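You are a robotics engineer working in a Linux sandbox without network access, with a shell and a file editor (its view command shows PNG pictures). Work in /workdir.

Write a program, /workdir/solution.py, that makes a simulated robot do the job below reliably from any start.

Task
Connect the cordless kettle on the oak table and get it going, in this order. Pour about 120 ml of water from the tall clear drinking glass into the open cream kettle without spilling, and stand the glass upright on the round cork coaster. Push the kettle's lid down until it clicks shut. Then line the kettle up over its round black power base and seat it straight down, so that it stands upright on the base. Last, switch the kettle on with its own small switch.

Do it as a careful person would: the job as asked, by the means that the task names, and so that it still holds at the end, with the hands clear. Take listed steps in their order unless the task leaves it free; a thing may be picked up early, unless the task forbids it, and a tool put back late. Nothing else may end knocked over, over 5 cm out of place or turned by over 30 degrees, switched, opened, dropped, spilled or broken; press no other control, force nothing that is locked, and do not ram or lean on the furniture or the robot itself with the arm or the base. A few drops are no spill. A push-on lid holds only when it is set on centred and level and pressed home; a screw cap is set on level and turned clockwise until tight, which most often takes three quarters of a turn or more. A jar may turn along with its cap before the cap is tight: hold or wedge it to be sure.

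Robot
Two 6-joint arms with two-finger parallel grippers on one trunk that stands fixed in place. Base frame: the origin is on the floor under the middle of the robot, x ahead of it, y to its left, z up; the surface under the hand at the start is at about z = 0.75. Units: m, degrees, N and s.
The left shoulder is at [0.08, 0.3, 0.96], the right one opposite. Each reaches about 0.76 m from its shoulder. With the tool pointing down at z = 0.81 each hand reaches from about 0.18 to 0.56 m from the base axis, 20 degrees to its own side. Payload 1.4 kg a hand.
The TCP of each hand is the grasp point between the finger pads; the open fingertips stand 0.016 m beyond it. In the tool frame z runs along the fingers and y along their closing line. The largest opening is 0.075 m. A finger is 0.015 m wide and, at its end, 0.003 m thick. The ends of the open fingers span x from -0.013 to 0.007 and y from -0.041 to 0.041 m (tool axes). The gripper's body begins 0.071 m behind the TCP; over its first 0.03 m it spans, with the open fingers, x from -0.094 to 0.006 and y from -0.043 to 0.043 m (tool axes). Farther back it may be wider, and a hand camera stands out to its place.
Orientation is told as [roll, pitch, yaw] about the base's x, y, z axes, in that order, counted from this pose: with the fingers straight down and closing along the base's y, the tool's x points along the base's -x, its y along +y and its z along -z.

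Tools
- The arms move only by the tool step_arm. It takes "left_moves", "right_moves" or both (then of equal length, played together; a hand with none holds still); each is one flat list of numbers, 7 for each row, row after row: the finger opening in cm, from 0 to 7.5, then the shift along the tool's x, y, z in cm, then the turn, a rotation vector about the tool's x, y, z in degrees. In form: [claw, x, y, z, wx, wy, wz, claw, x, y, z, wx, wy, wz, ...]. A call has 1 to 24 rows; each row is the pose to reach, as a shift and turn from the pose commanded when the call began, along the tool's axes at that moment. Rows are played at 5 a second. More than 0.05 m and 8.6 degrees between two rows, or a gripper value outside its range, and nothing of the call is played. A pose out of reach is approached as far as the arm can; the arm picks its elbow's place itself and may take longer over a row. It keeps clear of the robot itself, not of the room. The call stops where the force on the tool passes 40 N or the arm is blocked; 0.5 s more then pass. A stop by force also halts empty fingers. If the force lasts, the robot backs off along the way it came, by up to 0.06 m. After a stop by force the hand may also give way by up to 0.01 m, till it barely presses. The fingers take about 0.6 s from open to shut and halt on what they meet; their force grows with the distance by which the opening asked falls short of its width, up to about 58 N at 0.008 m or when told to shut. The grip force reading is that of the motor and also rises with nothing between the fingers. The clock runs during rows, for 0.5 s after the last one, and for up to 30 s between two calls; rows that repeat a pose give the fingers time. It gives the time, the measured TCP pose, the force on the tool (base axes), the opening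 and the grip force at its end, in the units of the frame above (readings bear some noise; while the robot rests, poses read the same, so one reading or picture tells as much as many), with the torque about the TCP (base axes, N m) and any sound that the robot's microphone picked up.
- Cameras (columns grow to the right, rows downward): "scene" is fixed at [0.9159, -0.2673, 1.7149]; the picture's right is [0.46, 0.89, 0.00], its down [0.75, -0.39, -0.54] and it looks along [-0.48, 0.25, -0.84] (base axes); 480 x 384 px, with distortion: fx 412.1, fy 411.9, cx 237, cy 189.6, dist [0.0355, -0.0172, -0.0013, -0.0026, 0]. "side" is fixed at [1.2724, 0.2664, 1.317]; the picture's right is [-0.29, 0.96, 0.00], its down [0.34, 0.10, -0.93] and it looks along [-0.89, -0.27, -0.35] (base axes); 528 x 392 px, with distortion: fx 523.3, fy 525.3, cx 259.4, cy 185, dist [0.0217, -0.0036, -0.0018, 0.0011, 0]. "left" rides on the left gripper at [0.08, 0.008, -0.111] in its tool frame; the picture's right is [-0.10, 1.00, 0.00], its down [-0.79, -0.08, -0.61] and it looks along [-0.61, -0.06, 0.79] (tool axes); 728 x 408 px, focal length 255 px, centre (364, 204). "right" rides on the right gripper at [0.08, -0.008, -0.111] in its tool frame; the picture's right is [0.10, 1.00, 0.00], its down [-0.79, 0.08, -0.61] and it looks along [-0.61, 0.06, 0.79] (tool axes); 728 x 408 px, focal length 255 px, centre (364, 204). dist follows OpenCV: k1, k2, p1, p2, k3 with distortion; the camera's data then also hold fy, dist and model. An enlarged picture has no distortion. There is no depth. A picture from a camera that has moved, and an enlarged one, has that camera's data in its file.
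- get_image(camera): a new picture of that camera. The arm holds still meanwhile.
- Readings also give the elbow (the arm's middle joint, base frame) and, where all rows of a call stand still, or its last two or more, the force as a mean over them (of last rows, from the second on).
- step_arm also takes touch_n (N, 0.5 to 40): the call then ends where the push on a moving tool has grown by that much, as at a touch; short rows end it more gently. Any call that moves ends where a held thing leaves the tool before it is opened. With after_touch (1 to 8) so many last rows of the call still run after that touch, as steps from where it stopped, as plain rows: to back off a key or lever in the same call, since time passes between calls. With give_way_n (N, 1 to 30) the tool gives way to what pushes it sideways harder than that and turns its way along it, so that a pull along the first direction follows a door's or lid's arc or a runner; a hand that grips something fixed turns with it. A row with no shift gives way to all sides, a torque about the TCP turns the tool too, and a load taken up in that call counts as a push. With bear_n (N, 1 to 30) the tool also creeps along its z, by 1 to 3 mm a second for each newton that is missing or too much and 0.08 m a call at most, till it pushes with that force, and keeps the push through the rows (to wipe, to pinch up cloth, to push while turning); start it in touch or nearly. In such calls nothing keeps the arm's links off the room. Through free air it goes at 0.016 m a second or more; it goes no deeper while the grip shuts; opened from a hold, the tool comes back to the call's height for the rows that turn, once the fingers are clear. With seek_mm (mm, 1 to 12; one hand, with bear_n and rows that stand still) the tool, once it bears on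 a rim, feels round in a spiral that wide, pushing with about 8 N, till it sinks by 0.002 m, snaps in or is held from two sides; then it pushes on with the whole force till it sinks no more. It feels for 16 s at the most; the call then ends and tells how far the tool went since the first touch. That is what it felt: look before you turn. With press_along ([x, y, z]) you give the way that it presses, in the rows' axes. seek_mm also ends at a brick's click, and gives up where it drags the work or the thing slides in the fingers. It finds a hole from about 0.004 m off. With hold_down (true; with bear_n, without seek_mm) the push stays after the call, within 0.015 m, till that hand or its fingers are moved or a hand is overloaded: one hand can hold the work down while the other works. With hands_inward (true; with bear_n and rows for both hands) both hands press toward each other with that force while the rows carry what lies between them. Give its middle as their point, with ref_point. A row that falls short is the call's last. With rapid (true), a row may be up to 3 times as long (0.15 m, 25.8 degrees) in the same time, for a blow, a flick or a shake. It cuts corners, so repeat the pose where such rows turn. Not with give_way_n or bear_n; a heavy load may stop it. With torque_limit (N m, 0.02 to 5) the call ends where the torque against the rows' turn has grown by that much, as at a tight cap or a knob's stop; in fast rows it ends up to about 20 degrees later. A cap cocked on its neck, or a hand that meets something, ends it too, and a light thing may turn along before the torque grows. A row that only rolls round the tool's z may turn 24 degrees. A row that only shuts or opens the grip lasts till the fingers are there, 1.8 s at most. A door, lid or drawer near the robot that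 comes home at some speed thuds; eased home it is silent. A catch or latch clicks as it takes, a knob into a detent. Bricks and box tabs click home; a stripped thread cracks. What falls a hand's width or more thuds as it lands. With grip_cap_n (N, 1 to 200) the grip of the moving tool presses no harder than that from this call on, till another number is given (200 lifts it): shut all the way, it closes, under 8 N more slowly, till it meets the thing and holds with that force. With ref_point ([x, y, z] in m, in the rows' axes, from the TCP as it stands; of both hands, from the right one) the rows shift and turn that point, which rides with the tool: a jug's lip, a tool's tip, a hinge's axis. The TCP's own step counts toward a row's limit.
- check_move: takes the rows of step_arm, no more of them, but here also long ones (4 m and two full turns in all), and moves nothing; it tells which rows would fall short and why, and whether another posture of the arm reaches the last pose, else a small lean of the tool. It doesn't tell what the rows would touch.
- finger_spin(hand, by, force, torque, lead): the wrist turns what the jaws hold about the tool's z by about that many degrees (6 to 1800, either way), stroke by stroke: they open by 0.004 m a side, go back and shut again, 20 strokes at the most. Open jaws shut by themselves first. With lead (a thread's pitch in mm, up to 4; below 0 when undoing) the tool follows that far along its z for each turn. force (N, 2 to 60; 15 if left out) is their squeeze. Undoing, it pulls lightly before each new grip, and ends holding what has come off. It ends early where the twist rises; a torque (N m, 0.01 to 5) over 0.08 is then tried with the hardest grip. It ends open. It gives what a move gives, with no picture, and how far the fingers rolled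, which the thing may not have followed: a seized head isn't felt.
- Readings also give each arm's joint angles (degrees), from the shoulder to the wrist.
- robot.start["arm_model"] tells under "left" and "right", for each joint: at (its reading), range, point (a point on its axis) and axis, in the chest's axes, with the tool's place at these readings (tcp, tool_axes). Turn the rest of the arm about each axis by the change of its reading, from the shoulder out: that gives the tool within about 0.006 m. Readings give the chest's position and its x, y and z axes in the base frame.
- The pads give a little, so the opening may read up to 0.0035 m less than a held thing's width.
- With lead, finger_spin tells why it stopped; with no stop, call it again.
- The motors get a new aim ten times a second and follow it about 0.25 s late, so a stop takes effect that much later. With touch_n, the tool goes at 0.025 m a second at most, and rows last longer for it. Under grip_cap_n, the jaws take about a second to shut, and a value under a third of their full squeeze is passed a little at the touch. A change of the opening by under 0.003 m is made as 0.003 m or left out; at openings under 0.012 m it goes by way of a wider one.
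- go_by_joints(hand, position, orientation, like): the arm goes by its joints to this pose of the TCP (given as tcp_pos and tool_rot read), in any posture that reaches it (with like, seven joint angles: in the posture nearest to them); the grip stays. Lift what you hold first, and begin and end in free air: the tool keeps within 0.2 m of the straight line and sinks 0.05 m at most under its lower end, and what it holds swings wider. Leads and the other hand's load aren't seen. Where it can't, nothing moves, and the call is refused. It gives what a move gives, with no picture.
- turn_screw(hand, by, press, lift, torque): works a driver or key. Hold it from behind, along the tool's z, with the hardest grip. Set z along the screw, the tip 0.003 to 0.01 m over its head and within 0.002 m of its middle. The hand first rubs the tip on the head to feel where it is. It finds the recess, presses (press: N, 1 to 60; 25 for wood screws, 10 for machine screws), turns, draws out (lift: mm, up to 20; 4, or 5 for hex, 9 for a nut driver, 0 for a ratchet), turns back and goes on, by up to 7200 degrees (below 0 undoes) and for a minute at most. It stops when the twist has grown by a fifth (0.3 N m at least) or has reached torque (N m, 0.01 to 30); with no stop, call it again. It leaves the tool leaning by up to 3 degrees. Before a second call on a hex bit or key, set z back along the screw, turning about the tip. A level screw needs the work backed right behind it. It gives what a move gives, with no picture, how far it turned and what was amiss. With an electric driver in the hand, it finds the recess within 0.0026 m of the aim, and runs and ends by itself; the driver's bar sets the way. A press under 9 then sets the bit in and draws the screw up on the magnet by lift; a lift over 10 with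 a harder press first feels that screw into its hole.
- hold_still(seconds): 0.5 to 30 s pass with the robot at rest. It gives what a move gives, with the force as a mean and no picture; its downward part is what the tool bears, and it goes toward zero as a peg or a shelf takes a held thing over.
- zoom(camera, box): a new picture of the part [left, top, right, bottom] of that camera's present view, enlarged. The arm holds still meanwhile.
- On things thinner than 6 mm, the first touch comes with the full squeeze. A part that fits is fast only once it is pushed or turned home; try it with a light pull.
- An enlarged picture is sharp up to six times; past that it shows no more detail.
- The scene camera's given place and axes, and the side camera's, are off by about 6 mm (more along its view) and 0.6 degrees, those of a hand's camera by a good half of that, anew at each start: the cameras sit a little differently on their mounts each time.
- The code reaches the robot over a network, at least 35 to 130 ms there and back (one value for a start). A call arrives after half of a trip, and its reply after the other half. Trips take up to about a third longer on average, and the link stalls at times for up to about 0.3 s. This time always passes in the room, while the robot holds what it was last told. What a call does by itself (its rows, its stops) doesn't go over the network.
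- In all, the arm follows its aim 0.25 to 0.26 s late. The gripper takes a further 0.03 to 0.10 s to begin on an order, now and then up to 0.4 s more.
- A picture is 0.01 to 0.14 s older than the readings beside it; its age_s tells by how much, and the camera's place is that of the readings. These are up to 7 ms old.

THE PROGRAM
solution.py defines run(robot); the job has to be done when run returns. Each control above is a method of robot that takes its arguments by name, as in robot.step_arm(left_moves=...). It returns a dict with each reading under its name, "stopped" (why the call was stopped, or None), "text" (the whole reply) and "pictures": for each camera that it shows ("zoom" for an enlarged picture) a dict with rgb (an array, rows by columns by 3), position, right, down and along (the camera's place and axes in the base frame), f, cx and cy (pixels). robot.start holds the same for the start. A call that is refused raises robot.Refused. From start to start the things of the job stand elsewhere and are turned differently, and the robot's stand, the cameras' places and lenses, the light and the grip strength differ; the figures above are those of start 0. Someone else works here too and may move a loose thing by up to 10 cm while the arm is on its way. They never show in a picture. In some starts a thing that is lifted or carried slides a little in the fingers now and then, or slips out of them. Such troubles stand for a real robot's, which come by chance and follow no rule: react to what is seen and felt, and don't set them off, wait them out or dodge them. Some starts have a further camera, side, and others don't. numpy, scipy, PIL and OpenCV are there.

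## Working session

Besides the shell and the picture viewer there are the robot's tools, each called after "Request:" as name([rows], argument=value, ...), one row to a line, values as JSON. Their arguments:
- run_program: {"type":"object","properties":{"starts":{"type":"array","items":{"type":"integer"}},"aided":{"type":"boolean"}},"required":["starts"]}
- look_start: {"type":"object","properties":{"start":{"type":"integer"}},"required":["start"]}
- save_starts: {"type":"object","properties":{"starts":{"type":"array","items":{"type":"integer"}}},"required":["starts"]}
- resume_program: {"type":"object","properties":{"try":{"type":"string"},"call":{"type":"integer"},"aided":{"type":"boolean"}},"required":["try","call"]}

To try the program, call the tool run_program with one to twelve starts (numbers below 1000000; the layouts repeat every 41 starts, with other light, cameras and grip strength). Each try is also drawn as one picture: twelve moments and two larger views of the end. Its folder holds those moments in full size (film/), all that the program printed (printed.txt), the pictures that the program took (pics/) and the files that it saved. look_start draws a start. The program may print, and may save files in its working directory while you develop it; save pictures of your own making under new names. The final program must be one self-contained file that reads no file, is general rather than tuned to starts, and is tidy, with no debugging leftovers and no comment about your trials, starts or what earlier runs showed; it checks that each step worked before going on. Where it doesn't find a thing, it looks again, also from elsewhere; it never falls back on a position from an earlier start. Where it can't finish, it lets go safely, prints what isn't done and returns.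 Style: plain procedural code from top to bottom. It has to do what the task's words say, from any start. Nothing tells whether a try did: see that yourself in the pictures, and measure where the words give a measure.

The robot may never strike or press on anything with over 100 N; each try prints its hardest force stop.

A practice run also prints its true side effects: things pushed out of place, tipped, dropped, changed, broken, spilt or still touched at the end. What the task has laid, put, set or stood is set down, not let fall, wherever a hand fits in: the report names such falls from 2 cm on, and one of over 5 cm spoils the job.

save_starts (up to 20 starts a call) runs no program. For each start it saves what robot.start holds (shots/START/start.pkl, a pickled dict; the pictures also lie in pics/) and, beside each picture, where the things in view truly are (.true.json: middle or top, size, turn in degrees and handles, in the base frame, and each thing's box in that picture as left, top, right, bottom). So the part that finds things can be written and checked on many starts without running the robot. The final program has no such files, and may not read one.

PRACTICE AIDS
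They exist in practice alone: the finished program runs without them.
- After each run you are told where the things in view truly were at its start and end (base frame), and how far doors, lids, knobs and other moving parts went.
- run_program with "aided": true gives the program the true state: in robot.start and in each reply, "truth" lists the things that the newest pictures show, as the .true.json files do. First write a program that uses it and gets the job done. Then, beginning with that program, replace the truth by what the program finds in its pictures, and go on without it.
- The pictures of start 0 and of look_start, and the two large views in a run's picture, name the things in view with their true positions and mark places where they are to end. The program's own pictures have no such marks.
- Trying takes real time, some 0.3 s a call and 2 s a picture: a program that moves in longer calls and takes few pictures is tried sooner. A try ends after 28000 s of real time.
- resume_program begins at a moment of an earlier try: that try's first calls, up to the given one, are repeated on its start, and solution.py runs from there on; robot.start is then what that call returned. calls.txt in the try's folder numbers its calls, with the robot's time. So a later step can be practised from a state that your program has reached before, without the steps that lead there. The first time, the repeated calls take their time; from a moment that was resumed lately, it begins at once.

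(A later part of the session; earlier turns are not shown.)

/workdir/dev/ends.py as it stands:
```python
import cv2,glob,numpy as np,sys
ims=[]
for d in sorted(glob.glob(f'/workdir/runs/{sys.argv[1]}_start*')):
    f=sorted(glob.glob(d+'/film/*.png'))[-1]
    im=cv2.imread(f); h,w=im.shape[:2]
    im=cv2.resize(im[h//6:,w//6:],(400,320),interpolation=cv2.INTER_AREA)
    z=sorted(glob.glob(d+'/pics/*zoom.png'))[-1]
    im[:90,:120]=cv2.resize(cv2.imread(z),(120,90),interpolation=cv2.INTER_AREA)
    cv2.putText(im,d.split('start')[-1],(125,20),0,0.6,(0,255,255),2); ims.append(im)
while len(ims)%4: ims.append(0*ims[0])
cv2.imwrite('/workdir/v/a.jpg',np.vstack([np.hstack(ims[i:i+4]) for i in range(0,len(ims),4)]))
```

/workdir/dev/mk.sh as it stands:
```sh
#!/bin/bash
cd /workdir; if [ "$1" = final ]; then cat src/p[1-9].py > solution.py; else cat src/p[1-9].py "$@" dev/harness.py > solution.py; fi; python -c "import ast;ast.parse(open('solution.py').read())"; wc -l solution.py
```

```bash
cd /workdir; dev/mk.sh final; cmp solution.py dev/final_061.py && echo same; python - <<'E'
import glob,random
used={int(d.split('start')[-1]) for d in glob.glob('/workdir/runs/*_start*')}|{int(d.split('/')[-1]) for d in glob.glob('/workdir/shots/*')}|{159532}
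r=random.Random(65)
for _ in range(2):
    s=[]
    while len(s)<12:
        n=r.randrange(1000,1000000)
        if n not in used: s.append(n); used.add(n)
    print(s,[n%41 for n in s])
E
```

```text
2017 solution.py
same
[435890, 303875, 302675, 540218, 886745, 231631, 466327, 481722, 555409, 465621, 579037, 972833] [19, 24, 13, 2, 38, 22, 34, 13, 23, 25, 35, 26]
[356365, 867007, 671559, 458669, 944757, 237499, 76487, 929424, 589162, 490830, 277868, 207392] [34, 21, 20, 2, 35, 27, 22, 36, 33, 19, 11, 14]
```

Request:
run_program(starts=[435890,303875,302675,540218,886745,231631,466327,481722,555409,465621,579037,972833])

```text
start 435890: the program ran to its end; ended at 242 s after 197 calls; force stops 0; side effects: none; picture: runs/065_start435890/film.png
truly, at the start (base frame, m): tall glass middle [0.328, -0.257, 0.838], turned 20.0 degrees; kettle middle [0.495, -0.008, 0.848], turned 35.0 degrees; coaster middle [0.533, -0.216, 0.753], turned -84.0 degrees; kettle lid middle [0.512, 0.005, 1.006], turned to 81.8 degrees (shut 0.0, open 82.0); kettle base top [0.398, 0.327, 0.767], turned -166.0 degrees; kettle switch middle [0.569, -0.074, 0.772], turned to 0.0 degrees (shut 0.0, open 14.0); sugar bowl lid middle [0.38, -0.36, 0.826], turned 90.0 degrees; sugar bowl middle [0.38, -0.36, 0.782], turned 90.0 degrees; kettle base middle [0.398, 0.327, 0.761], turned -166.0 degrees; kettle base cord middle [0.333, 0.385, 0.791]; kettle plug middle [0.37, 0.508, 0.89], turned 0.0 degrees; upholstery button middle [0.625, -0.39, 0.758], turned 90.0 degrees; iron plug middle [0.62, 0.508, 0.89], turned 0.0 degrees; water jug middle [0.4, -0.6, 0.855], turned 120.0 degrees; upholstery button middle [0.62, -0.5, 0.758], turned 90.0 degrees; upholstery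 button middle [0.67, -0.45, 0.758], turned 90.0 degrees
truly, at the end (base frame, m): tall glass middle [0.527, -0.217, 0.844], turned -8.0 degrees; kettle middle [0.384, 0.299, 0.864], turned -120.0 degrees; coaster middle [0.533, -0.216, 0.753], turned -84.0 degrees; kettle lid middle [0.398, 0.323, 0.965], turned to -0.0 degrees (shut 0.0, open 82.0); kettle base top [0.398, 0.327, 0.767], turned -166.0 degrees; kettle switch middle [0.289, 0.325, 0.779], turned to 14.0 degrees (shut 0.0, open 14.0); kettle plug middle [0.37, 0.508, 0.89], turned 0.0 degrees; sugar bowl lid middle [0.38, -0.36, 0.826], turned 90.0 degrees; kettle base cord middle [0.333, 0.385, 0.791]; sugar bowl middle [0.38, -0.36, 0.782], turned 90.0 degrees; kettle base middle [0.398, 0.327, 0.761], turned -166.0 degrees; water jug middle [0.4, -0.6, 0.855], turned 120.0 degrees
truly, parts that move: kettle lid turns from 0 (shut) to 82 (open) degrees: 81.8 at the start, -0 to 81.9 on the way, -0 at the end; kettle switch turns from 0 (shut) to 14 (open) degrees: 0 at the start, 0 to 14 on the way, 14 at the end; iron heat dial turns from 0 (shut) to 270 (open) degrees: 0 at the start, 0 to 0 on the way, 0 at the end
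Poured about 115 ml.
All steps are done.

start 303875: the program ran to its end; ended at 224 s after 180 calls; force stops 0; side effects: none; picture: runs/065_start303875/film.png
truly, at the start (base frame, m): tall glass middle [0.326, -0.129, 0.838], turned 83.0 degrees; kettle middle [0.493, -0.027, 0.848], turned 86.0 degrees; coaster middle [0.578, -0.206, 0.753], turned -91.0 degrees; kettle lid middle [0.494, -0.005, 1.006], turned to 81.8 degrees (shut 0.0, open 82.0); kettle base top [0.453, 0.382, 0.767], turned 154.0 degrees; kettle switch middle [0.591, -0.009, 0.772], turned to 0.0 degrees (shut 0.0, open 14.0); sugar bowl lid middle [0.38, -0.31, 0.826], turned 90.0 degrees; sugar bowl middle [0.38, -0.31, 0.782], turned 90.0 degrees; kettle base middle [0.453, 0.382, 0.761], turned 154.0 degrees; kettle base cord middle [0.341, 0.479, 0.774]; kettle plug middle [0.37, 0.558, 0.89], turned 0.0 degrees; upholstery button middle [0.625, -0.34, 0.758], turned 90.0 degrees; water jug middle [0.4, -0.55, 0.855], turned 120.0 degrees; upholstery button middle [0.62, -0.45, 0.758], turned 90.0 degrees; upholstery button middle [0.67, -0.4, 0.758], turned 90.0 degrees; iron plug middle [0.62, 0.558, 0.89], turned 0.0 degrees
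truly, at the end (base frame, m): tall glass middle [0.572, -0.207, 0.844], turned 80.0 degrees; kettle middle [0.439, 0.354, 0.864], turned -114.0 degrees; coaster middle [0.578, -0.206, 0.753], turned -91.0 degrees; kettle lid middle [0.45, 0.379, 0.965], turned to -0.0 degrees (shut 0.0, open 82.0); kettle base top [0.453, 0.382, 0.767], turned 154.0 degrees; kettle switch middle [0.342, 0.371, 0.779], turned to 14.0 degrees (shut 0.0, open 14.0); sugar bowl lid middle [0.38, -0.31, 0.826], turned 90.0 degrees; sugar bowl middle [0.38, -0.31, 0.782], turned 90.0 degrees; kettle plug middle [0.37, 0.558, 0.89], turned 0.0 degrees; kettle base cord middle [0.341, 0.479, 0.774]; kettle base middle [0.453, 0.382, 0.761], turned 154.0 degrees; water jug middle [0.4, -0.55, 0.855], turned 120.0 degrees
truly, parts that move: kettle lid turns from 0 (shut) to 82 (open) degrees: 81.8 at the start, -0 to 81.8 on the way, -0 at the end; kettle switch turns from 0 (shut) to 14 (open) degrees: 0 at the start, 0 to 14 on the way, 14 at the end; dial turns from 0 (shut) to 355 (open) degrees: 0 at the start, 0 to 0 on the way, 0 at the end; iron heat dial turns from 0 (shut) to 270 (open) degrees: 0 at the start, 0 to 0 on the way, 0 at the end
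Poured about 118 ml.
All steps are done.

start 302675: the program ran to its end; ended at 246 s after 201 calls; force stops 0; side effects: none; picture: runs/065_start302675/film.png
truly, at the start (base frame, m): tall glass middle [0.574, -0.153, 0.838], turned -133.0 degrees; kettle middle [0.533, -0.003, 0.848], turned -174.0 degrees; coaster middle [0.662, -0.279, 0.753], turned 93.0 degrees; kettle lid middle [0.511, -0.006, 1.006], turned to 81.8 degrees (shut 0.0, open 82.0); kettle base top [0.549, 0.238, 0.767], turned 142.0 degrees; kettle switch middle [0.499, 0.091, 0.772], turned to 0.0 degrees (shut 0.0, open 14.0); kettle base cord middle [0.473, 0.369, 0.778]; sugar bowl lid middle [0.53, -0.41, 0.826], turned 90.0 degrees; kettle plug middle [0.52, 0.458, 0.89], turned 0.0 degrees; sugar bowl middle [0.53, -0.41, 0.782], turned 90.0 degrees; kettle base middle [0.549, 0.238, 0.761], turned 142.0 degrees; water jug middle [0.55, -0.65, 0.855], turned 120.0 degrees; iron plug middle [0.77, 0.458, 0.89], turned 0.0 degrees; upholstery button middle [0.775, -0.44, 0.758], turned 90.0 degrees
truly, at the end (base frame, m): tall glass middle [0.657, -0.278, 0.844], turned 172.0 degrees; kettle middle [0.527, 0.214, 0.864], turned -129.0 degrees; coaster middle [0.662, -0.279, 0.753], turned 93.0 degrees; kettle lid middle [0.545, 0.235, 0.965], turned to -0.0 degrees (shut 0.0, open 82.0); kettle base top [0.549, 0.238, 0.767], turned 142.0 degrees; kettle switch middle [0.438, 0.257, 0.779], turned to 14.0 degrees (shut 0.0, open 14.0); kettle plug middle [0.52, 0.458, 0.89], turned 0.0 degrees; kettle base cord middle [0.473, 0.369, 0.778]; sugar bowl lid middle [0.53, -0.41, 0.826], turned 90.0 degrees; sugar bowl middle [0.53, -0.41, 0.782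], turned 90.0 degrees; kettle base middle [0.549, 0.238, 0.761], turned 142.0 degrees
truly, parts that move: kettle lid turns from 0 (shut) to 82 (open) degrees: 81.8 at the start, -0 to 82 on the way, -0 at the end; kettle switch turns from 0 (shut) to 14 (open) degrees: 0 at the start, 0 to 14 on the way, 14 at the end; iron heat dial turns from 0 (shut) to 270 (open) degrees: 0 at the start, 0 to 0 on the way, 0 at the end
Poured about 117 ml.
All steps are done.

start 540218: the program ran to its end; ended at 263 s after 202 calls; force stops 0; side effects: none; picture: runs/065_start540218/film.png
truly, at the start (base frame, m): tall glass middle [0.36, -0.29, 0.838], turned 146.0 degrees; kettle middle [0.509, -0.036, 0.848], turned 174.0 degrees; coaster middle [0.568, -0.219, 0.753], turned -8.0 degrees; kettle lid middle [0.487, -0.034, 1.006], turned to 81.8 degrees (shut 0.0, open 82.0); kettle base top [0.371, 0.207, 0.767], turned -6.0 degrees; kettle switch middle [0.495, 0.063, 0.772], turned to 0.0 degrees (shut 0.0, open 14.0); kettle base cord middle [0.424, 0.355, 0.783]; sugar bowl lid middle [0.38, -0.41, 0.826], turned 90.0 degrees; kettle plug middle [0.37, 0.458, 0.89], turned 0.0 degrees; sugar bowl middle [0.38, -0.41, 0.782], turned 90.0 degrees; kettle base middle [0.371, 0.207, 0.761], turned -6.0 degrees; iron plug middle [0.62, 0.458, 0.89], turned 0.0 degrees; upholstery button middle [0.625, -0.44, 0.758], turned 90.0 degrees; upholstery button middle [0.62, -0.55, 0.758], turned 90.0 degrees; upholstery button middle [0.67, -0.5, 0.758], turned 90.0 degrees; water jug middle [0.4, -0.65, 0.855], turned 120.0 degrees
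truly, at the end (base frame, m): tall glass middle [0.569, -0.218, 0.844], turned -144.0 degrees; kettle middle [0.349, 0.192, 0.864], turned -142.0 degrees; coaster middle [0.568, -0.219, 0.753], turned -8.0 degrees; kettle lid middle [0.371, 0.209, 0.965], turned to -0.0 degrees (shut 0.0, open 82.0); kettle base top [0.371, 0.207, 0.767], turned -6.0 degrees; kettle switch middle [0.271, 0.253, 0.779], turned to 14.0 degrees (shut 0.0, open 14.0); kettle plug middle [0.37, 0.458, 0.89], turned 0.0 degrees; sugar bowl lid middle [0.38, -0.41, 0.826], turned 90.0 degrees; kettle base cord middle [0.425, 0.355, 0.783]; kettle base middle [0.371, 0.207, 0.761], turned -6.0 degrees; sugar bowl middle [0.38, -0.41, 0.782], turned 90.0 degrees; iron plug middle [0.62, 0.458, 0.89], turned 0.0 degrees
truly, parts that move: kettle lid turns from 0 (shut) to 82 (open) degrees: 81.8 at the start, -0 to 81.9 on the way, -0 at the end; kettle switch turns from 0 (shut) to 14 (open) degrees: 0 at the start, 0 to 14 on the way, 14 at the end; iron heat dial turns from 0 (shut) to 270 (open) degrees: 0 at the start, 0 to 0 on the way, 0 at the end
Poured about 116 ml.
All steps are done.

start 886745: the program ran to its end; ended at 323 s after 243 calls; force stops 0; side effects: none; picture: runs/065_start886745/film.png
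truly, at the start (base frame, m): tall glass middle [0.39, -0.12, 0.838], turned -10.0 degrees; kettle middle [0.567, 0.051, 0.848], turned -90.0 degrees; coaster middle [0.596, -0.152, 0.753], turned -170.0 degrees; kettle lid middle [0.568, 0.029, 1.006], turned to 81.8 degrees (shut 0.0, open 82.0); kettle base top [0.431, 0.411, 0.767], turned -33.0 degrees; kettle switch middle [0.471, 0.026, 0.772], turned to 0.0 degrees (shut 0.0, open 14.0); sugar bowl lid middle [0.43, -0.31, 0.826], turned 90.0 degrees; sugar bowl middle [0.43, -0.31, 0.782], turned 90.0 degrees; kettle base middle [0.431, 0.411, 0.761], turned -33.0 degrees; kettle base cord middle [0.487, 0.49, 0.779]; kettle plug middle [0.42, 0.558, 0.89], turned 0.0 degrees; water jug middle [0.45, -0.55, 0.855], turned 120.0 degrees; upholstery button middle [0.675, -0.34, 0.758], turned 90.0 degrees; upholstery button middle [0.67, -0.45, 0.758], turned 90.0 degrees; iron plug middle [0.67, 0.558, 0.89], turned 0.0 degrees; dial middle [0.6, -0.63, 0.798], turned to 0.0 degrees (shut 0.0, open 355.0)
truly, at the end (base frame, m): tall glass middle [0.592, -0.147, 0.844], turned -52.0 degrees; kettle middle [0.422, 0.382, 0.864], turned -110.0 degrees; coaster middle [0.596, -0.152, 0.753], turned -170.0 degrees; kettle lid middle [0.432, 0.408, 0.965], turned to -0.0 degrees (shut 0.0, open 82.0); kettle base top [0.431, 0.411, 0.767], turned -33.0 degrees; kettle switch middle [0.324, 0.392, 0.779], turned to 14.0 degrees (shut 0.0, open 14.0); sugar bowl lid middle [0.43, -0.31, 0.826], turned 90.0 degrees; sugar bowl middle [0.43, -0.31, 0.782], turned 90.0 degrees; kettle plug middle [0.42, 0.558, 0.89], turned 0.0 degrees; kettle base middle [0.431, 0.411, 0.761], turned -33.0 degrees; water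 jug middle [0.45, -0.55, 0.855], turned 120.0 degrees; kettle base cord middle [0.487, 0.49, 0.779]
truly, parts that move: kettle lid turns from 0 (shut) to 82 (open) degrees: 81.8 at the start, -0 to 82 on the way, -0 at the end; kettle switch turns from 0 (shut) to 14 (open) degrees: 0 at the start, 0 to 14 on the way, 14 at the end; dial turns from 0 (shut) to 355 (open) degrees: 0 at the start, 0 to 0 on the way, 0 at the end; iron heat dial turns from 0 (shut) to 270 (open) degrees: 0 at the start, 0 to 0 on the way, 0 at the end
Poured about 118 ml.
All steps are done.

start 231631: the program ran to its end; ended at 251 s after 217 calls; force stops 0; side effects: none; picture: runs/065_start231631/film.png
truly, at the start (base frame, m): tall glass middle [0.371, -0.224, 0.838], turned -23.0 degrees; kettle middle [0.479, -0.011, 0.848], turned 81.0 degrees; coaster middle [0.506, -0.332, 0.753], turned 87.0 degrees; kettle lid middle [0.482, 0.011, 1.006], turned to 81.8 degrees (shut 0.0, open 82.0); kettle base top [0.424, 0.23, 0.767], turned -7.0 degrees; kettle switch middle [0.578, -0.002, 0.772], turned to 0.0 degrees (shut 0.0, open 14.0); kettle base cord middle [0.444, 0.383, 0.798]; sugar bowl lid middle [0.38, -0.36, 0.826], turned 90.0 degrees; kettle base middle [0.424, 0.23, 0.761], turned -7.0 degrees; sugar bowl middle [0.38, -0.36, 0.782], turned 90.0 degrees; upholstery button middle [0.625, -0.39, 0.758], turned 90.0 degrees; kettle plug middle [0.37, 0.508, 0.89], turned 0.0 degrees; upholstery button middle [0.67, -0.45, 0.758], turned 90.0 degrees; upholstery button middle [0.62, -0.5, 0.758], turned 90.0 degrees; iron plug middle [0.62, 0.508, 0.89], turned 0.0 degrees; water jug middle [0.4, -0.6, 0.855], turned 120.0 degrees
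truly, at the end (base frame, m): tall glass middle [0.503, -0.332, 0.844], turned -99.0 degrees; kettle middle [0.401, 0.206, 0.864], turned -134.0 degrees; coaster middle [0.506, -0.332, 0.753], turned 87.0 degrees; kettle lid middle [0.421, 0.225, 0.965], turned to -0.0 degrees (shut 0.0, open 82.0); kettle base top [0.424, 0.23, 0.767], turned -7.0 degrees; kettle switch middle [0.316, 0.255, 0.779], turned to 14.0 degrees (shut 0.0, open 14.0); sugar bowl lid middle [0.38, -0.36, 0.826], turned 90.0 degrees; kettle plug middle [0.37, 0.508, 0.89], turned 0.0 degrees; sugar bowl middle [0.38, -0.36, 0.782], turned 90.0 degrees; kettle base cord middle [0.444, 0.383, 0.798]; kettle base middle [0.424, 0.23, 0.761], turned -7.0 degrees; water jug middle [0.4, -0.6, 0.855], turned 120.0 degrees
truly, parts that move: kettle lid turns from 0 (shut) to 82 (open) degrees: 81.8 at the start, -0 to 81.9 on the way, -0 at the end; kettle switch turns from 0 (shut) to 14 (open) degrees: 0 at the start, 0 to 14 on the way, 14 at the end; iron heat dial turns from 0 (shut) to 270 (open) degrees: 0 at the start, 0 to 0 on the way, 0 at the end
Poured about 117 ml.
Trouble with seating the kettle on its base: the kettle has slid down in the fingers.
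All steps are done.

start 466327: the program ran to its end; ended at 245 s after 202 calls; force stops 0; side effects: none; picture: runs/065_start466327/film.png
truly, at the start (base frame, m): tall glass middle [0.34, -0.193, 0.838], turned 178.0 degrees; kettle middle [0.458, -0.007, 0.848], turned 15.0 degrees; coaster middle [0.527, -0.176, 0.753], turned 89.0 degrees; kettle lid middle [0.479, -0.001, 1.006], turned to 81.8 degrees (shut 0.0, open 82.0); kettle base top [0.398, 0.276, 0.767], turned 114.0 degrees; kettle switch middle [0.507, -0.094, 0.772], turned to 0.0 degrees (shut 0.0, open 14.0); sugar bowl lid middle [0.38, -0.36, 0.826], turned 90.0 degrees; sugar bowl middle [0.38, -0.36, 0.782], turned 90.0 degrees; kettle base middle [0.398, 0.276, 0.761], turned 114.0 degrees; kettle base cord middle [0.333, 0.444, 0.773]; kettle plug middle [0.37, 0.508, 0.89], turned 0.0 degrees; upholstery button middle [0.625, -0.39, 0.758], turned 90.0 degrees; iron plug middle [0.62, 0.508, 0.89], turned 0.0 degrees; water jug middle [0.4, -0.6, 0.855], turned 120.0 degrees; lid middle [0.66, -0.6, 0.839], turned 90.0 degrees; iron heat dial middle [0.78, 0.185, 0.835], turned to 0.0 degrees (shut 0.0, open 270.0)
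truly, at the end (base frame, m): tall glass middle [0.524, -0.175, 0.844], turned 137.0 degrees; kettle middle [0.377, 0.252, 0.864], turned -129.0 degrees; coaster middle [0.527, -0.176, 0.753], turned 89.0 degrees; kettle lid middle [0.395, 0.273, 0.965], turned to -0.0 degrees (shut 0.0, open 82.0); kettle base top [0.398, 0.276, 0.767], turned 114.0 degrees; kettle switch middle [0.288, 0.294, 0.779], turned to 14.0 degrees (shut 0.0, open 14.0); sugar bowl lid middle [0.38, -0.36, 0.826], turned 90.0 degrees; kettle plug middle [0.37, 0.508, 0.89], turned 0.0 degrees; sugar bowl middle [0.38, -0.36, 0.782], turned 90.0 degrees; kettle base cord middle [0.333, 0.444, 0.773]; kettle base middle [0.398, 0.276, 0.761], turned 114.0 degrees; water jug middle [0.4, -0.6, 0.855], turned 120.0 degrees
truly, parts that move: kettle lid turns from 0 (shut) to 82 (open) degrees: 81.8 at the start, -0 to 81.9 on the way, -0 at the end; kettle switch turns from 0 (shut) to 14 (open) degrees: 0 at the start, 0 to 14 on the way, 14 at the end; iron heat dial turns from 0 (shut) to 270 (open) degrees: 0 at the start, 0 to 0 on the way, 0 at the end
Poured about 120 ml.
All steps are done.

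start 481722: the program ran to its end; ended at 259 s after 200 calls; force stops 0; side effects: none; picture: runs/065_start481722/film.png
truly, at the start (base frame, m): tall glass middle [0.574, -0.153, 0.838], turned -133.0 degrees; kettle middle [0.533, -0.003, 0.848], turned -174.0 degrees; coaster middle [0.662, -0.279, 0.753], turned 93.0 degrees; kettle lid middle [0.511, -0.006, 1.006], turned to 81.8 degrees (shut 0.0, open 82.0); kettle base top [0.549, 0.238, 0.767], turned 142.0 degrees; kettle switch middle [0.499, 0.091, 0.772], turned to 0.0 degrees (shut 0.0, open 14.0); kettle base cord middle [0.473, 0.369, 0.778]; sugar bowl lid middle [0.53, -0.41, 0.826], turned 90.0 degrees; kettle plug middle [0.52, 0.458, 0.89], turned 0.0 degrees; sugar bowl middle [0.53, -0.41, 0.782], turned 90.0 degrees; kettle base middle [0.549, 0.238, 0.761], turned 142.0 degrees; water jug middle [0.55, -0.65, 0.855], turned 120.0 degrees; iron plug middle [0.77, 0.458, 0.89], turned 0.0 degrees; upholstery button middle [0.775, -0.44, 0.758], turned 90.0 degrees
truly, at the end (base frame, m): tall glass middle [0.659, -0.286, 0.844], turned -178.0 degrees; kettle middle [0.53, 0.213, 0.864], turned -129.0 degrees; coaster middle [0.662, -0.279, 0.753], turned 93.0 degrees; kettle lid middle [0.548, 0.235, 0.965], turned to -0.0 degrees (shut 0.0, open 82.0); kettle base top [0.549, 0.238, 0.767], turned 142.0 degrees; kettle switch middle [0.441, 0.255, 0.779], turned to 14.0 degrees (shut 0.0, open 14.0); kettle plug middle [0.52, 0.458, 0.89], turned 0.0 degrees; kettle base cord middle [0.473, 0.369, 0.778]; sugar bowl lid middle [0.53, -0.41, 0.826], turned 90.0 degrees; sugar bowl middle [0.53, -0.41, 0.782], turned 90.0 degrees; kettle base middle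 [0.549, 0.238, 0.761], turned 142.0 degrees
truly, parts that move: kettle lid turns from 0 (shut) to 82 (open) degrees: 81.8 at the start, -0 to 81.9 on the way, -0 at the end; kettle switch turns from 0 (shut) to 14 (open) degrees: 0 at the start, 0 to 14 on the way, 14 at the end; iron heat dial turns from 0 (shut) to 270 (open) degrees: 0 at the start, 0 to 0 on the way, 0 at the end
Poured about 129 ml.
All steps are done.

start 555409: the program ran to its end; ended at 221 s after 179 calls; force stops 0; side effects: none; picture: runs/065_start555409/film.png
truly, at the start (base frame, m): tall glass middle [0.343, -0.23, 0.838], turned 93.0 degrees; kettle middle [0.48, 0.021, 0.848], turned 90.0 degrees; coaster middle [0.54, -0.182, 0.753], turned -24.0 degrees; kettle lid middle [0.479, 0.043, 1.006], turned to 81.8 degrees (shut 0.0, open 82.0); kettle base top [0.486, 0.306, 0.767], turned 180.0 degrees; kettle switch middle [0.577, 0.045, 0.772], turned to 0.0 degrees (shut 0.0, open 14.0); sugar bowl lid middle [0.38, -0.36, 0.826], turned 90.0 degrees; sugar bowl middle [0.38, -0.36, 0.782], turned 90.0 degrees; kettle base cord middle [0.371, 0.384, 0.785]; kettle base middle [0.486, 0.306, 0.761], turned 180.0 degrees; kettle plug middle [0.37, 0.508, 0.89], turned 0.0 degrees; upholstery button middle [0.625, -0.39, 0.758], turned 90.0 degrees; iron plug middle [0.62, 0.508, 0.89], turned 0.0 degrees; water jug middle [0.4, -0.6, 0.855], turned 120.0 degrees; upholstery button middle [0.62, -0.5, 0.758], turned 90.0 degrees; upholstery button middle [0.67, -0.45, 0.758], turned 90.0 degrees
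truly, at the end (base frame, m): tall glass middle [0.538, -0.186, 0.844], turned 77.0 degrees; kettle middle [0.468, 0.281, 0.864], turned -124.0 degrees; coaster middle [0.54, -0.182, 0.753], turned -24.0 degrees; kettle lid middle [0.484, 0.304, 0.965], turned to -0.0 degrees (shut 0.0, open 82.0); kettle base top [0.486, 0.306, 0.767], turned 180.0 degrees; kettle switch middle [0.376, 0.316, 0.779], turned to 14.0 degrees (shut 0.0, open 14.0); sugar bowl lid middle [0.38, -0.36, 0.826], turned 90.0 degrees; kettle plug middle [0.37, 0.508, 0.89], turned 0.0 degrees; kettle base cord middle [0.371, 0.384, 0.785]; sugar bowl middle [0.38, -0.36, 0.782], turned 90.0 degrees; kettle base middle [0.486, 0.306, 0.761], turned 180.0 degrees; water jug middle [0.4, -0.6, 0.855], turned 120.0 degrees
truly, parts that move: kettle lid turns from 0 (shut) to 82 (open) degrees: 81.8 at the start, -0 to 81.8 on the way, -0 at the end; kettle switch turns from 0 (shut) to 14 (open) degrees: 0 at the start, 0 to 14 on the way, 14 at the end; iron heat dial turns from 0 (shut) to 270 (open) degrees: 0 at the start, 0 to 0 on the way, 0 at the end
Poured about 125 ml.
All steps are done.

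start 465621: the program ran to its end; ended at 316 s after 269 calls; force stops 0; side effects: none; picture: runs/065_start465621/film.png
truly, at the start (base frame, m): tall glass middle [0.442, -0.168, 0.838], turned -31.0 degrees; kettle middle [0.506, 0.049, 0.848], turned 10.0 degrees; coaster middle [0.623, -0.196, 0.753], turned 172.0 degrees; kettle lid middle [0.527, 0.054, 1.006], turned to 81.8 degrees (shut 0.0, open 82.0); kettle base top [0.481, 0.361, 0.767], turned -89.0 degrees; kettle switch middle [0.546, -0.042, 0.772], turned to 0.0 degrees (shut 0.0, open 14.0); sugar bowl lid middle [0.48, -0.36, 0.826], turned 90.0 degrees; sugar bowl middle [0.48, -0.36, 0.782], turned 90.0 degrees; kettle base cord middle [0.511, 0.38, 0.799]; kettle base middle [0.481, 0.361, 0.761], turned -89.0 degrees; kettle plug middle [0.47, 0.508, 0.89], turned 0.0 degrees; water jug middle [0.5, -0.6, 0.855], turned 120.0 degrees; upholstery button middle [0.725, -0.39, 0.758], turned 90.0 degrees; iron plug middle [0.72, 0.508, 0.89], turned 0.0 degrees
truly, at the end (base frame, m): tall glass middle [0.622, -0.195, 0.844], turned -66.0 degrees; kettle middle [0.458, 0.343, 0.867], turned -113.0 degrees; coaster middle [0.623, -0.196, 0.753], turned 172.0 degrees; kettle lid middle [0.463, 0.366, 0.969], turned to -0.0 degrees (shut 0.0, open 82.0); kettle switch middle [0.367, 0.362, 0.776], turned to 14.0 degrees (shut 0.0, open 14.0); kettle plug middle [0.47, 0.508, 0.89], turned 0.0 degrees; sugar bowl lid middle [0.48, -0.36, 0.826], turned 90.0 degrees; sugar bowl middle [0.48, -0.36, 0.782], turned 90.0 degrees; kettle base middle [0.478, 0.372, 0.761], turned -83.0 degrees; kettle base cord middle [0.511, 0.397, 0.785]
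truly, parts that move: kettle lid turns from 0 (shut) to 82 (open) degrees: 81.8 at the start, -0 to 81.9 on the way, -0 at the end; kettle switch turns from 0 (shut) to 14 (open) degrees: 0 at the start, 0 to 14 on the way, 14 at the end; iron heat dial turns from 0 (shut) to 270 (open) degrees: 0 at the start, 0 to 0 on the way, 0 at the end
Trouble with pouring the water into the kettle: the glass has slid down in the fingers.
Poured about 121 ml.
All steps are done.

start 579037: the program ran to its end; ended at 270 s after 220 calls; force stops 0; side effects: none; picture: runs/065_start579037/film.png
truly, at the start (base frame, m): tall glass middle [0.406, -0.14, 0.838], turned -165.0 degrees; kettle middle [0.527, 0.016, 0.848], turned -171.0 degrees; coaster middle [0.585, -0.234, 0.753], turned 73.0 degrees; kettle lid middle [0.506, 0.013, 1.006], turned to 81.8 degrees (shut 0.0, open 82.0); kettle base top [0.44, 0.246, 0.767], turned 99.0 degrees; kettle switch middle [0.489, 0.108, 0.772], turned to 0.0 degrees (shut 0.0, open 14.0); sugar bowl lid middle [0.43, -0.31, 0.826], turned 90.0 degrees; sugar bowl middle [0.43, -0.31, 0.782], turned 90.0 degrees; kettle base middle [0.44, 0.246, 0.761], turned 99.0 degrees; kettle base cord middle [0.395, 0.45, 0.779]; kettle plug middle [0.42, 0.558, 0.89], turned 0.0 degrees; water jug middle [0.45, -0.55, 0.855], turned 120.0 degrees; upholstery button middle [0.675, -0.34, 0.758], turned 90.0 degrees; upholstery button middle [0.67, -0.45, 0.758], turned 90.0 degrees; upholstery button middle [0.72, -0.4, 0.758], turned 90.0 degrees; iron plug middle [0.67, 0.558, 0.89], turned 0.0 degrees
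truly, at the end (base frame, m): tall glass middle [0.58, -0.233, 0.844], turned 126.0 degrees; kettle middle [0.416, 0.223, 0.864], turned -134.0 degrees; coaster middle [0.585, -0.234, 0.753], turned 73.0 degrees; kettle lid middle [0.436, 0.243, 0.965], turned to -0.0 degrees (shut 0.0, open 82.0); kettle base top [0.44, 0.246, 0.767], turned 99.0 degrees; kettle switch middle [0.331, 0.273, 0.779], turned to 14.0 degrees (shut 0.0, open 14.0); sugar bowl lid middle [0.43, -0.31, 0.826], turned 90.0 degrees; sugar bowl middle [0.43, -0.31, 0.782], turned 90.0 degrees; kettle plug middle [0.42, 0.558, 0.89], turned 0.0 degrees; kettle base cord middle [0.395, 0.45, 0.779]; kettle base middle [0.44, 0.246, 0.761], turned 99.0 degrees; water jug middle [0.45, -0.55, 0.855], turned 120.0 degrees
truly, parts that move: kettle lid turns from 0 (shut) to 82 (open) degrees: 81.8 at the start, -0 to 81.9 on the way, -0 at the end; kettle switch turns from 0 (shut) to 14 (open) degrees: 0 at the start, 0 to 14 on the way, 14 at the end; dial turns from 0 (shut) to 355 (open) degrees: 0 at the start, 0 to 0 on the way, 0 at the end; iron heat dial turns from 0 (shut) to 270 (open) degrees: 0 at the start, 0 to 0 on the way, 0 at the end
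Poured about 118 ml.
All steps are done.

start 972833: the program ran to its end; ended at 283 s after 217 calls; force stops 0; side effects: none; picture: runs/065_start972833/film.png
truly, at the start (base frame, m): tall glass middle [0.441, -0.289, 0.838], turned 143.0 degrees; kettle middle [0.452, -0.068, 0.848], turned 109.0 degrees; coaster middle [0.58, -0.305, 0.753], turned 3.0 degrees; kettle lid middle [0.444, -0.048, 1.006], turned to 81.8 degrees (shut 0.0, open 82.0); kettle base top [0.484, 0.281, 0.767], turned 17.0 degrees; kettle switch middle [0.535, -0.014, 0.772], turned to 0.0 degrees (shut 0.0, open 14.0); kettle plug middle [0.42, 0.458, 0.89], turned 0.0 degrees; kettle base middle [0.484, 0.281, 0.761], turned 17.0 degrees; sugar bowl lid middle [0.43, -0.41, 0.826], turned 90.0 degrees; kettle base cord middle [0.481, 0.42, 0.774]; sugar bowl middle [0.43, -0.41, 0.782], turned 90.0 degrees; iron plug middle [0.67, 0.458, 0.89], turned 0.0 degrees; water jug middle [0.45, -0.65, 0.855], turned 120.0 degrees; upholstery button middle [0.675, -0.44, 0.758], turned 90.0 degrees
truly, at the end (base frame, m): tall glass middle [0.579, -0.306, 0.844], turned 170.0 degrees; kettle middle [0.464, 0.256, 0.864], turned -125.0 degrees; coaster middle [0.58, -0.305, 0.753], turned 3.0 degrees; kettle lid middle [0.481, 0.279, 0.965], turned to -0.0 degrees (shut 0.0, open 82.0); kettle base top [0.484, 0.281, 0.767], turned 17.0 degrees; kettle switch middle [0.372, 0.291, 0.779], turned to 14.0 degrees (shut 0.0, open 14.0); kettle plug middle [0.42, 0.458, 0.89], turned 0.0 degrees; sugar bowl lid middle [0.43, -0.41, 0.826], turned 90.0 degrees; sugar bowl middle [0.43, -0.41, 0.782], turned 90.0 degrees; kettle base middle [0.484, 0.281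, 0.761], turned 17.0 degrees; kettle base cord middle [0.481, 0.42, 0.774]
truly, parts that move: kettle lid turns from 0 (shut) to 82 (open) degrees: 81.8 at the start, -0 to 81.9 on the way, -0 at the end; kettle switch turns from 0 (shut) to 14 (open) degrees: 0 at the start, 0 to 14 on the way, 14 at the end; iron heat dial turns from 0 (shut) to 270 (open) degrees: 0 at the start, 0 to 0 on the way, 0 at the end
Poured about 119 ml.
All steps are done.
```

```bash
cd /workdir; python dev/ends.py 065; cmp solution.py runs/065_start972833/solution.py && echo "deliverable is what ran"; head -12 solution.py; grep -n "#" solution.py | grep -v "# -----" | grep -i "start\|trial\|run \|earlier\|layout"; grep -h "Poured" runs/06[1235]_start*/printed.txt | awk '{print $3}' | sort -n | sed -n '1p;$p'; grep -H "Trouble\|not show" runs/06[1235]_start*/printed.txt
```

```text
deliverable is what ran
"""Fill the kettle from the glass, shut its lid, seat it on its base and switch it on.

Lengths are in metres and angles in radians, unless a name or comment says otherwise.
Poses are 4 x 4 matrices in the base frame; most helpers take whole arrays of them.
"""
import cv2
import numpy as np
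from scipy.sparse.csgraph import dijkstra
from scipy.spatial import ConvexHull
from scipy.spatial.transform import Rotation

DEG = np.pi / 180
115
129
runs/061_start709216/printed.txt:Trouble with pouring the water into the kettle: the glass has slid down in the fingers.
runs/063_start134429/printed.txt:Trouble with seating the kettle on its base: the kettle is not seated on its base.
runs/065_start231631/printed.txt:Trouble with seating the kettle on its base: the kettle has slid down in the fingers.
runs/065_start465621/printed.txt:Trouble with pouring the water into the kettle: the glass has slid down in the fingers.
```

View /workdir/v/a.jpg

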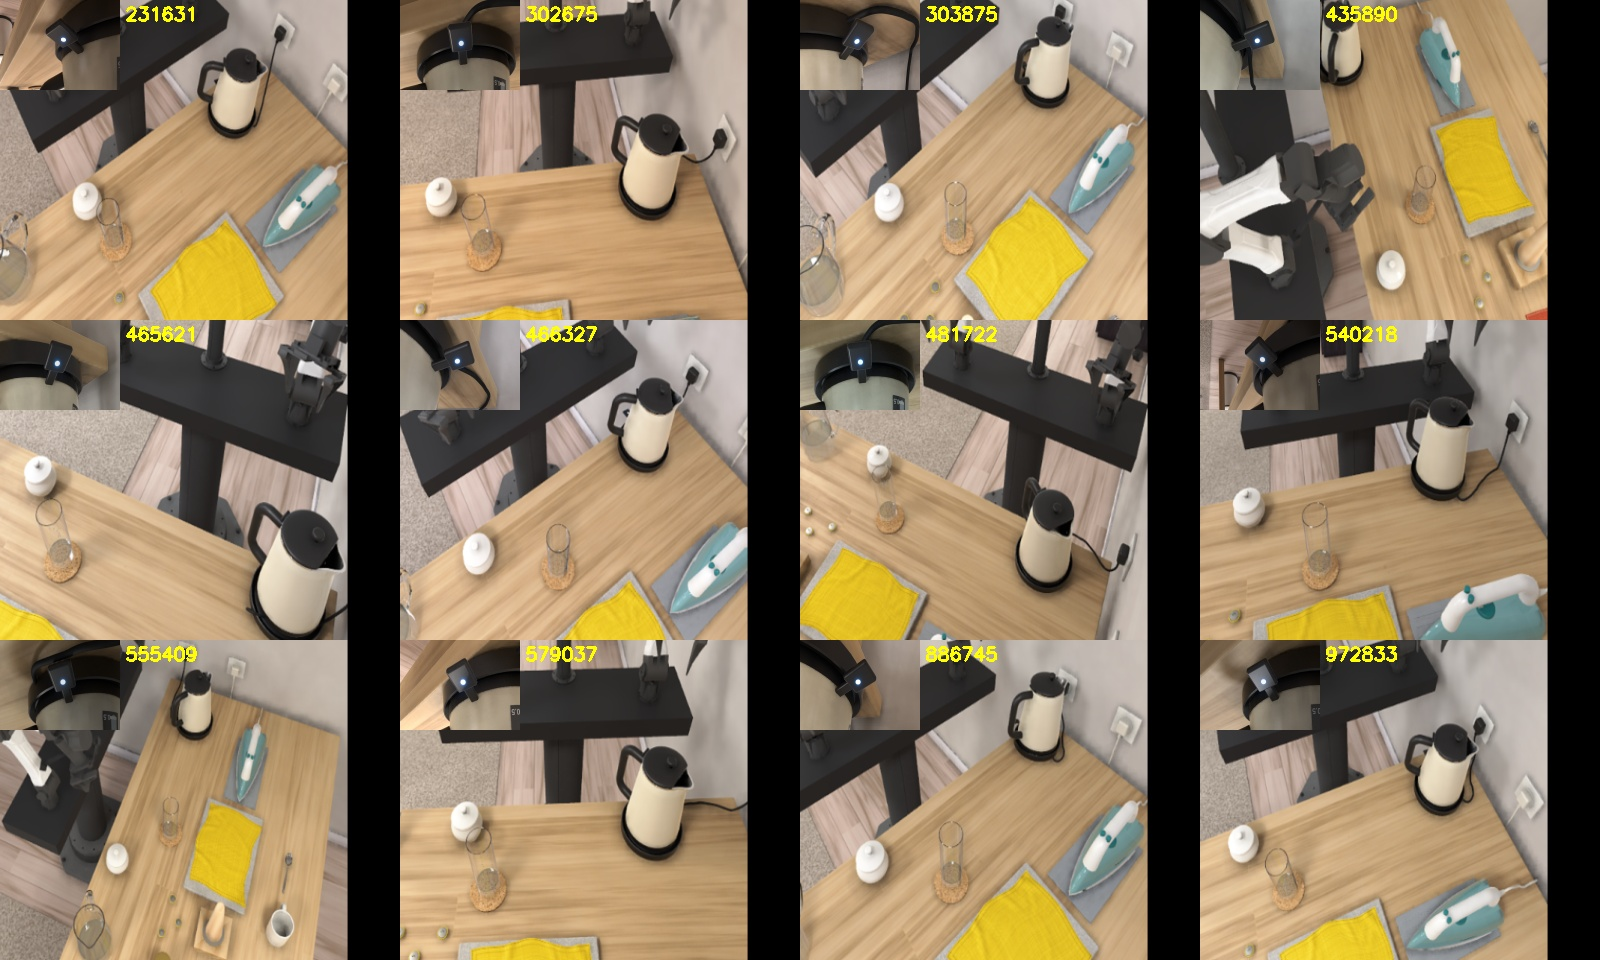

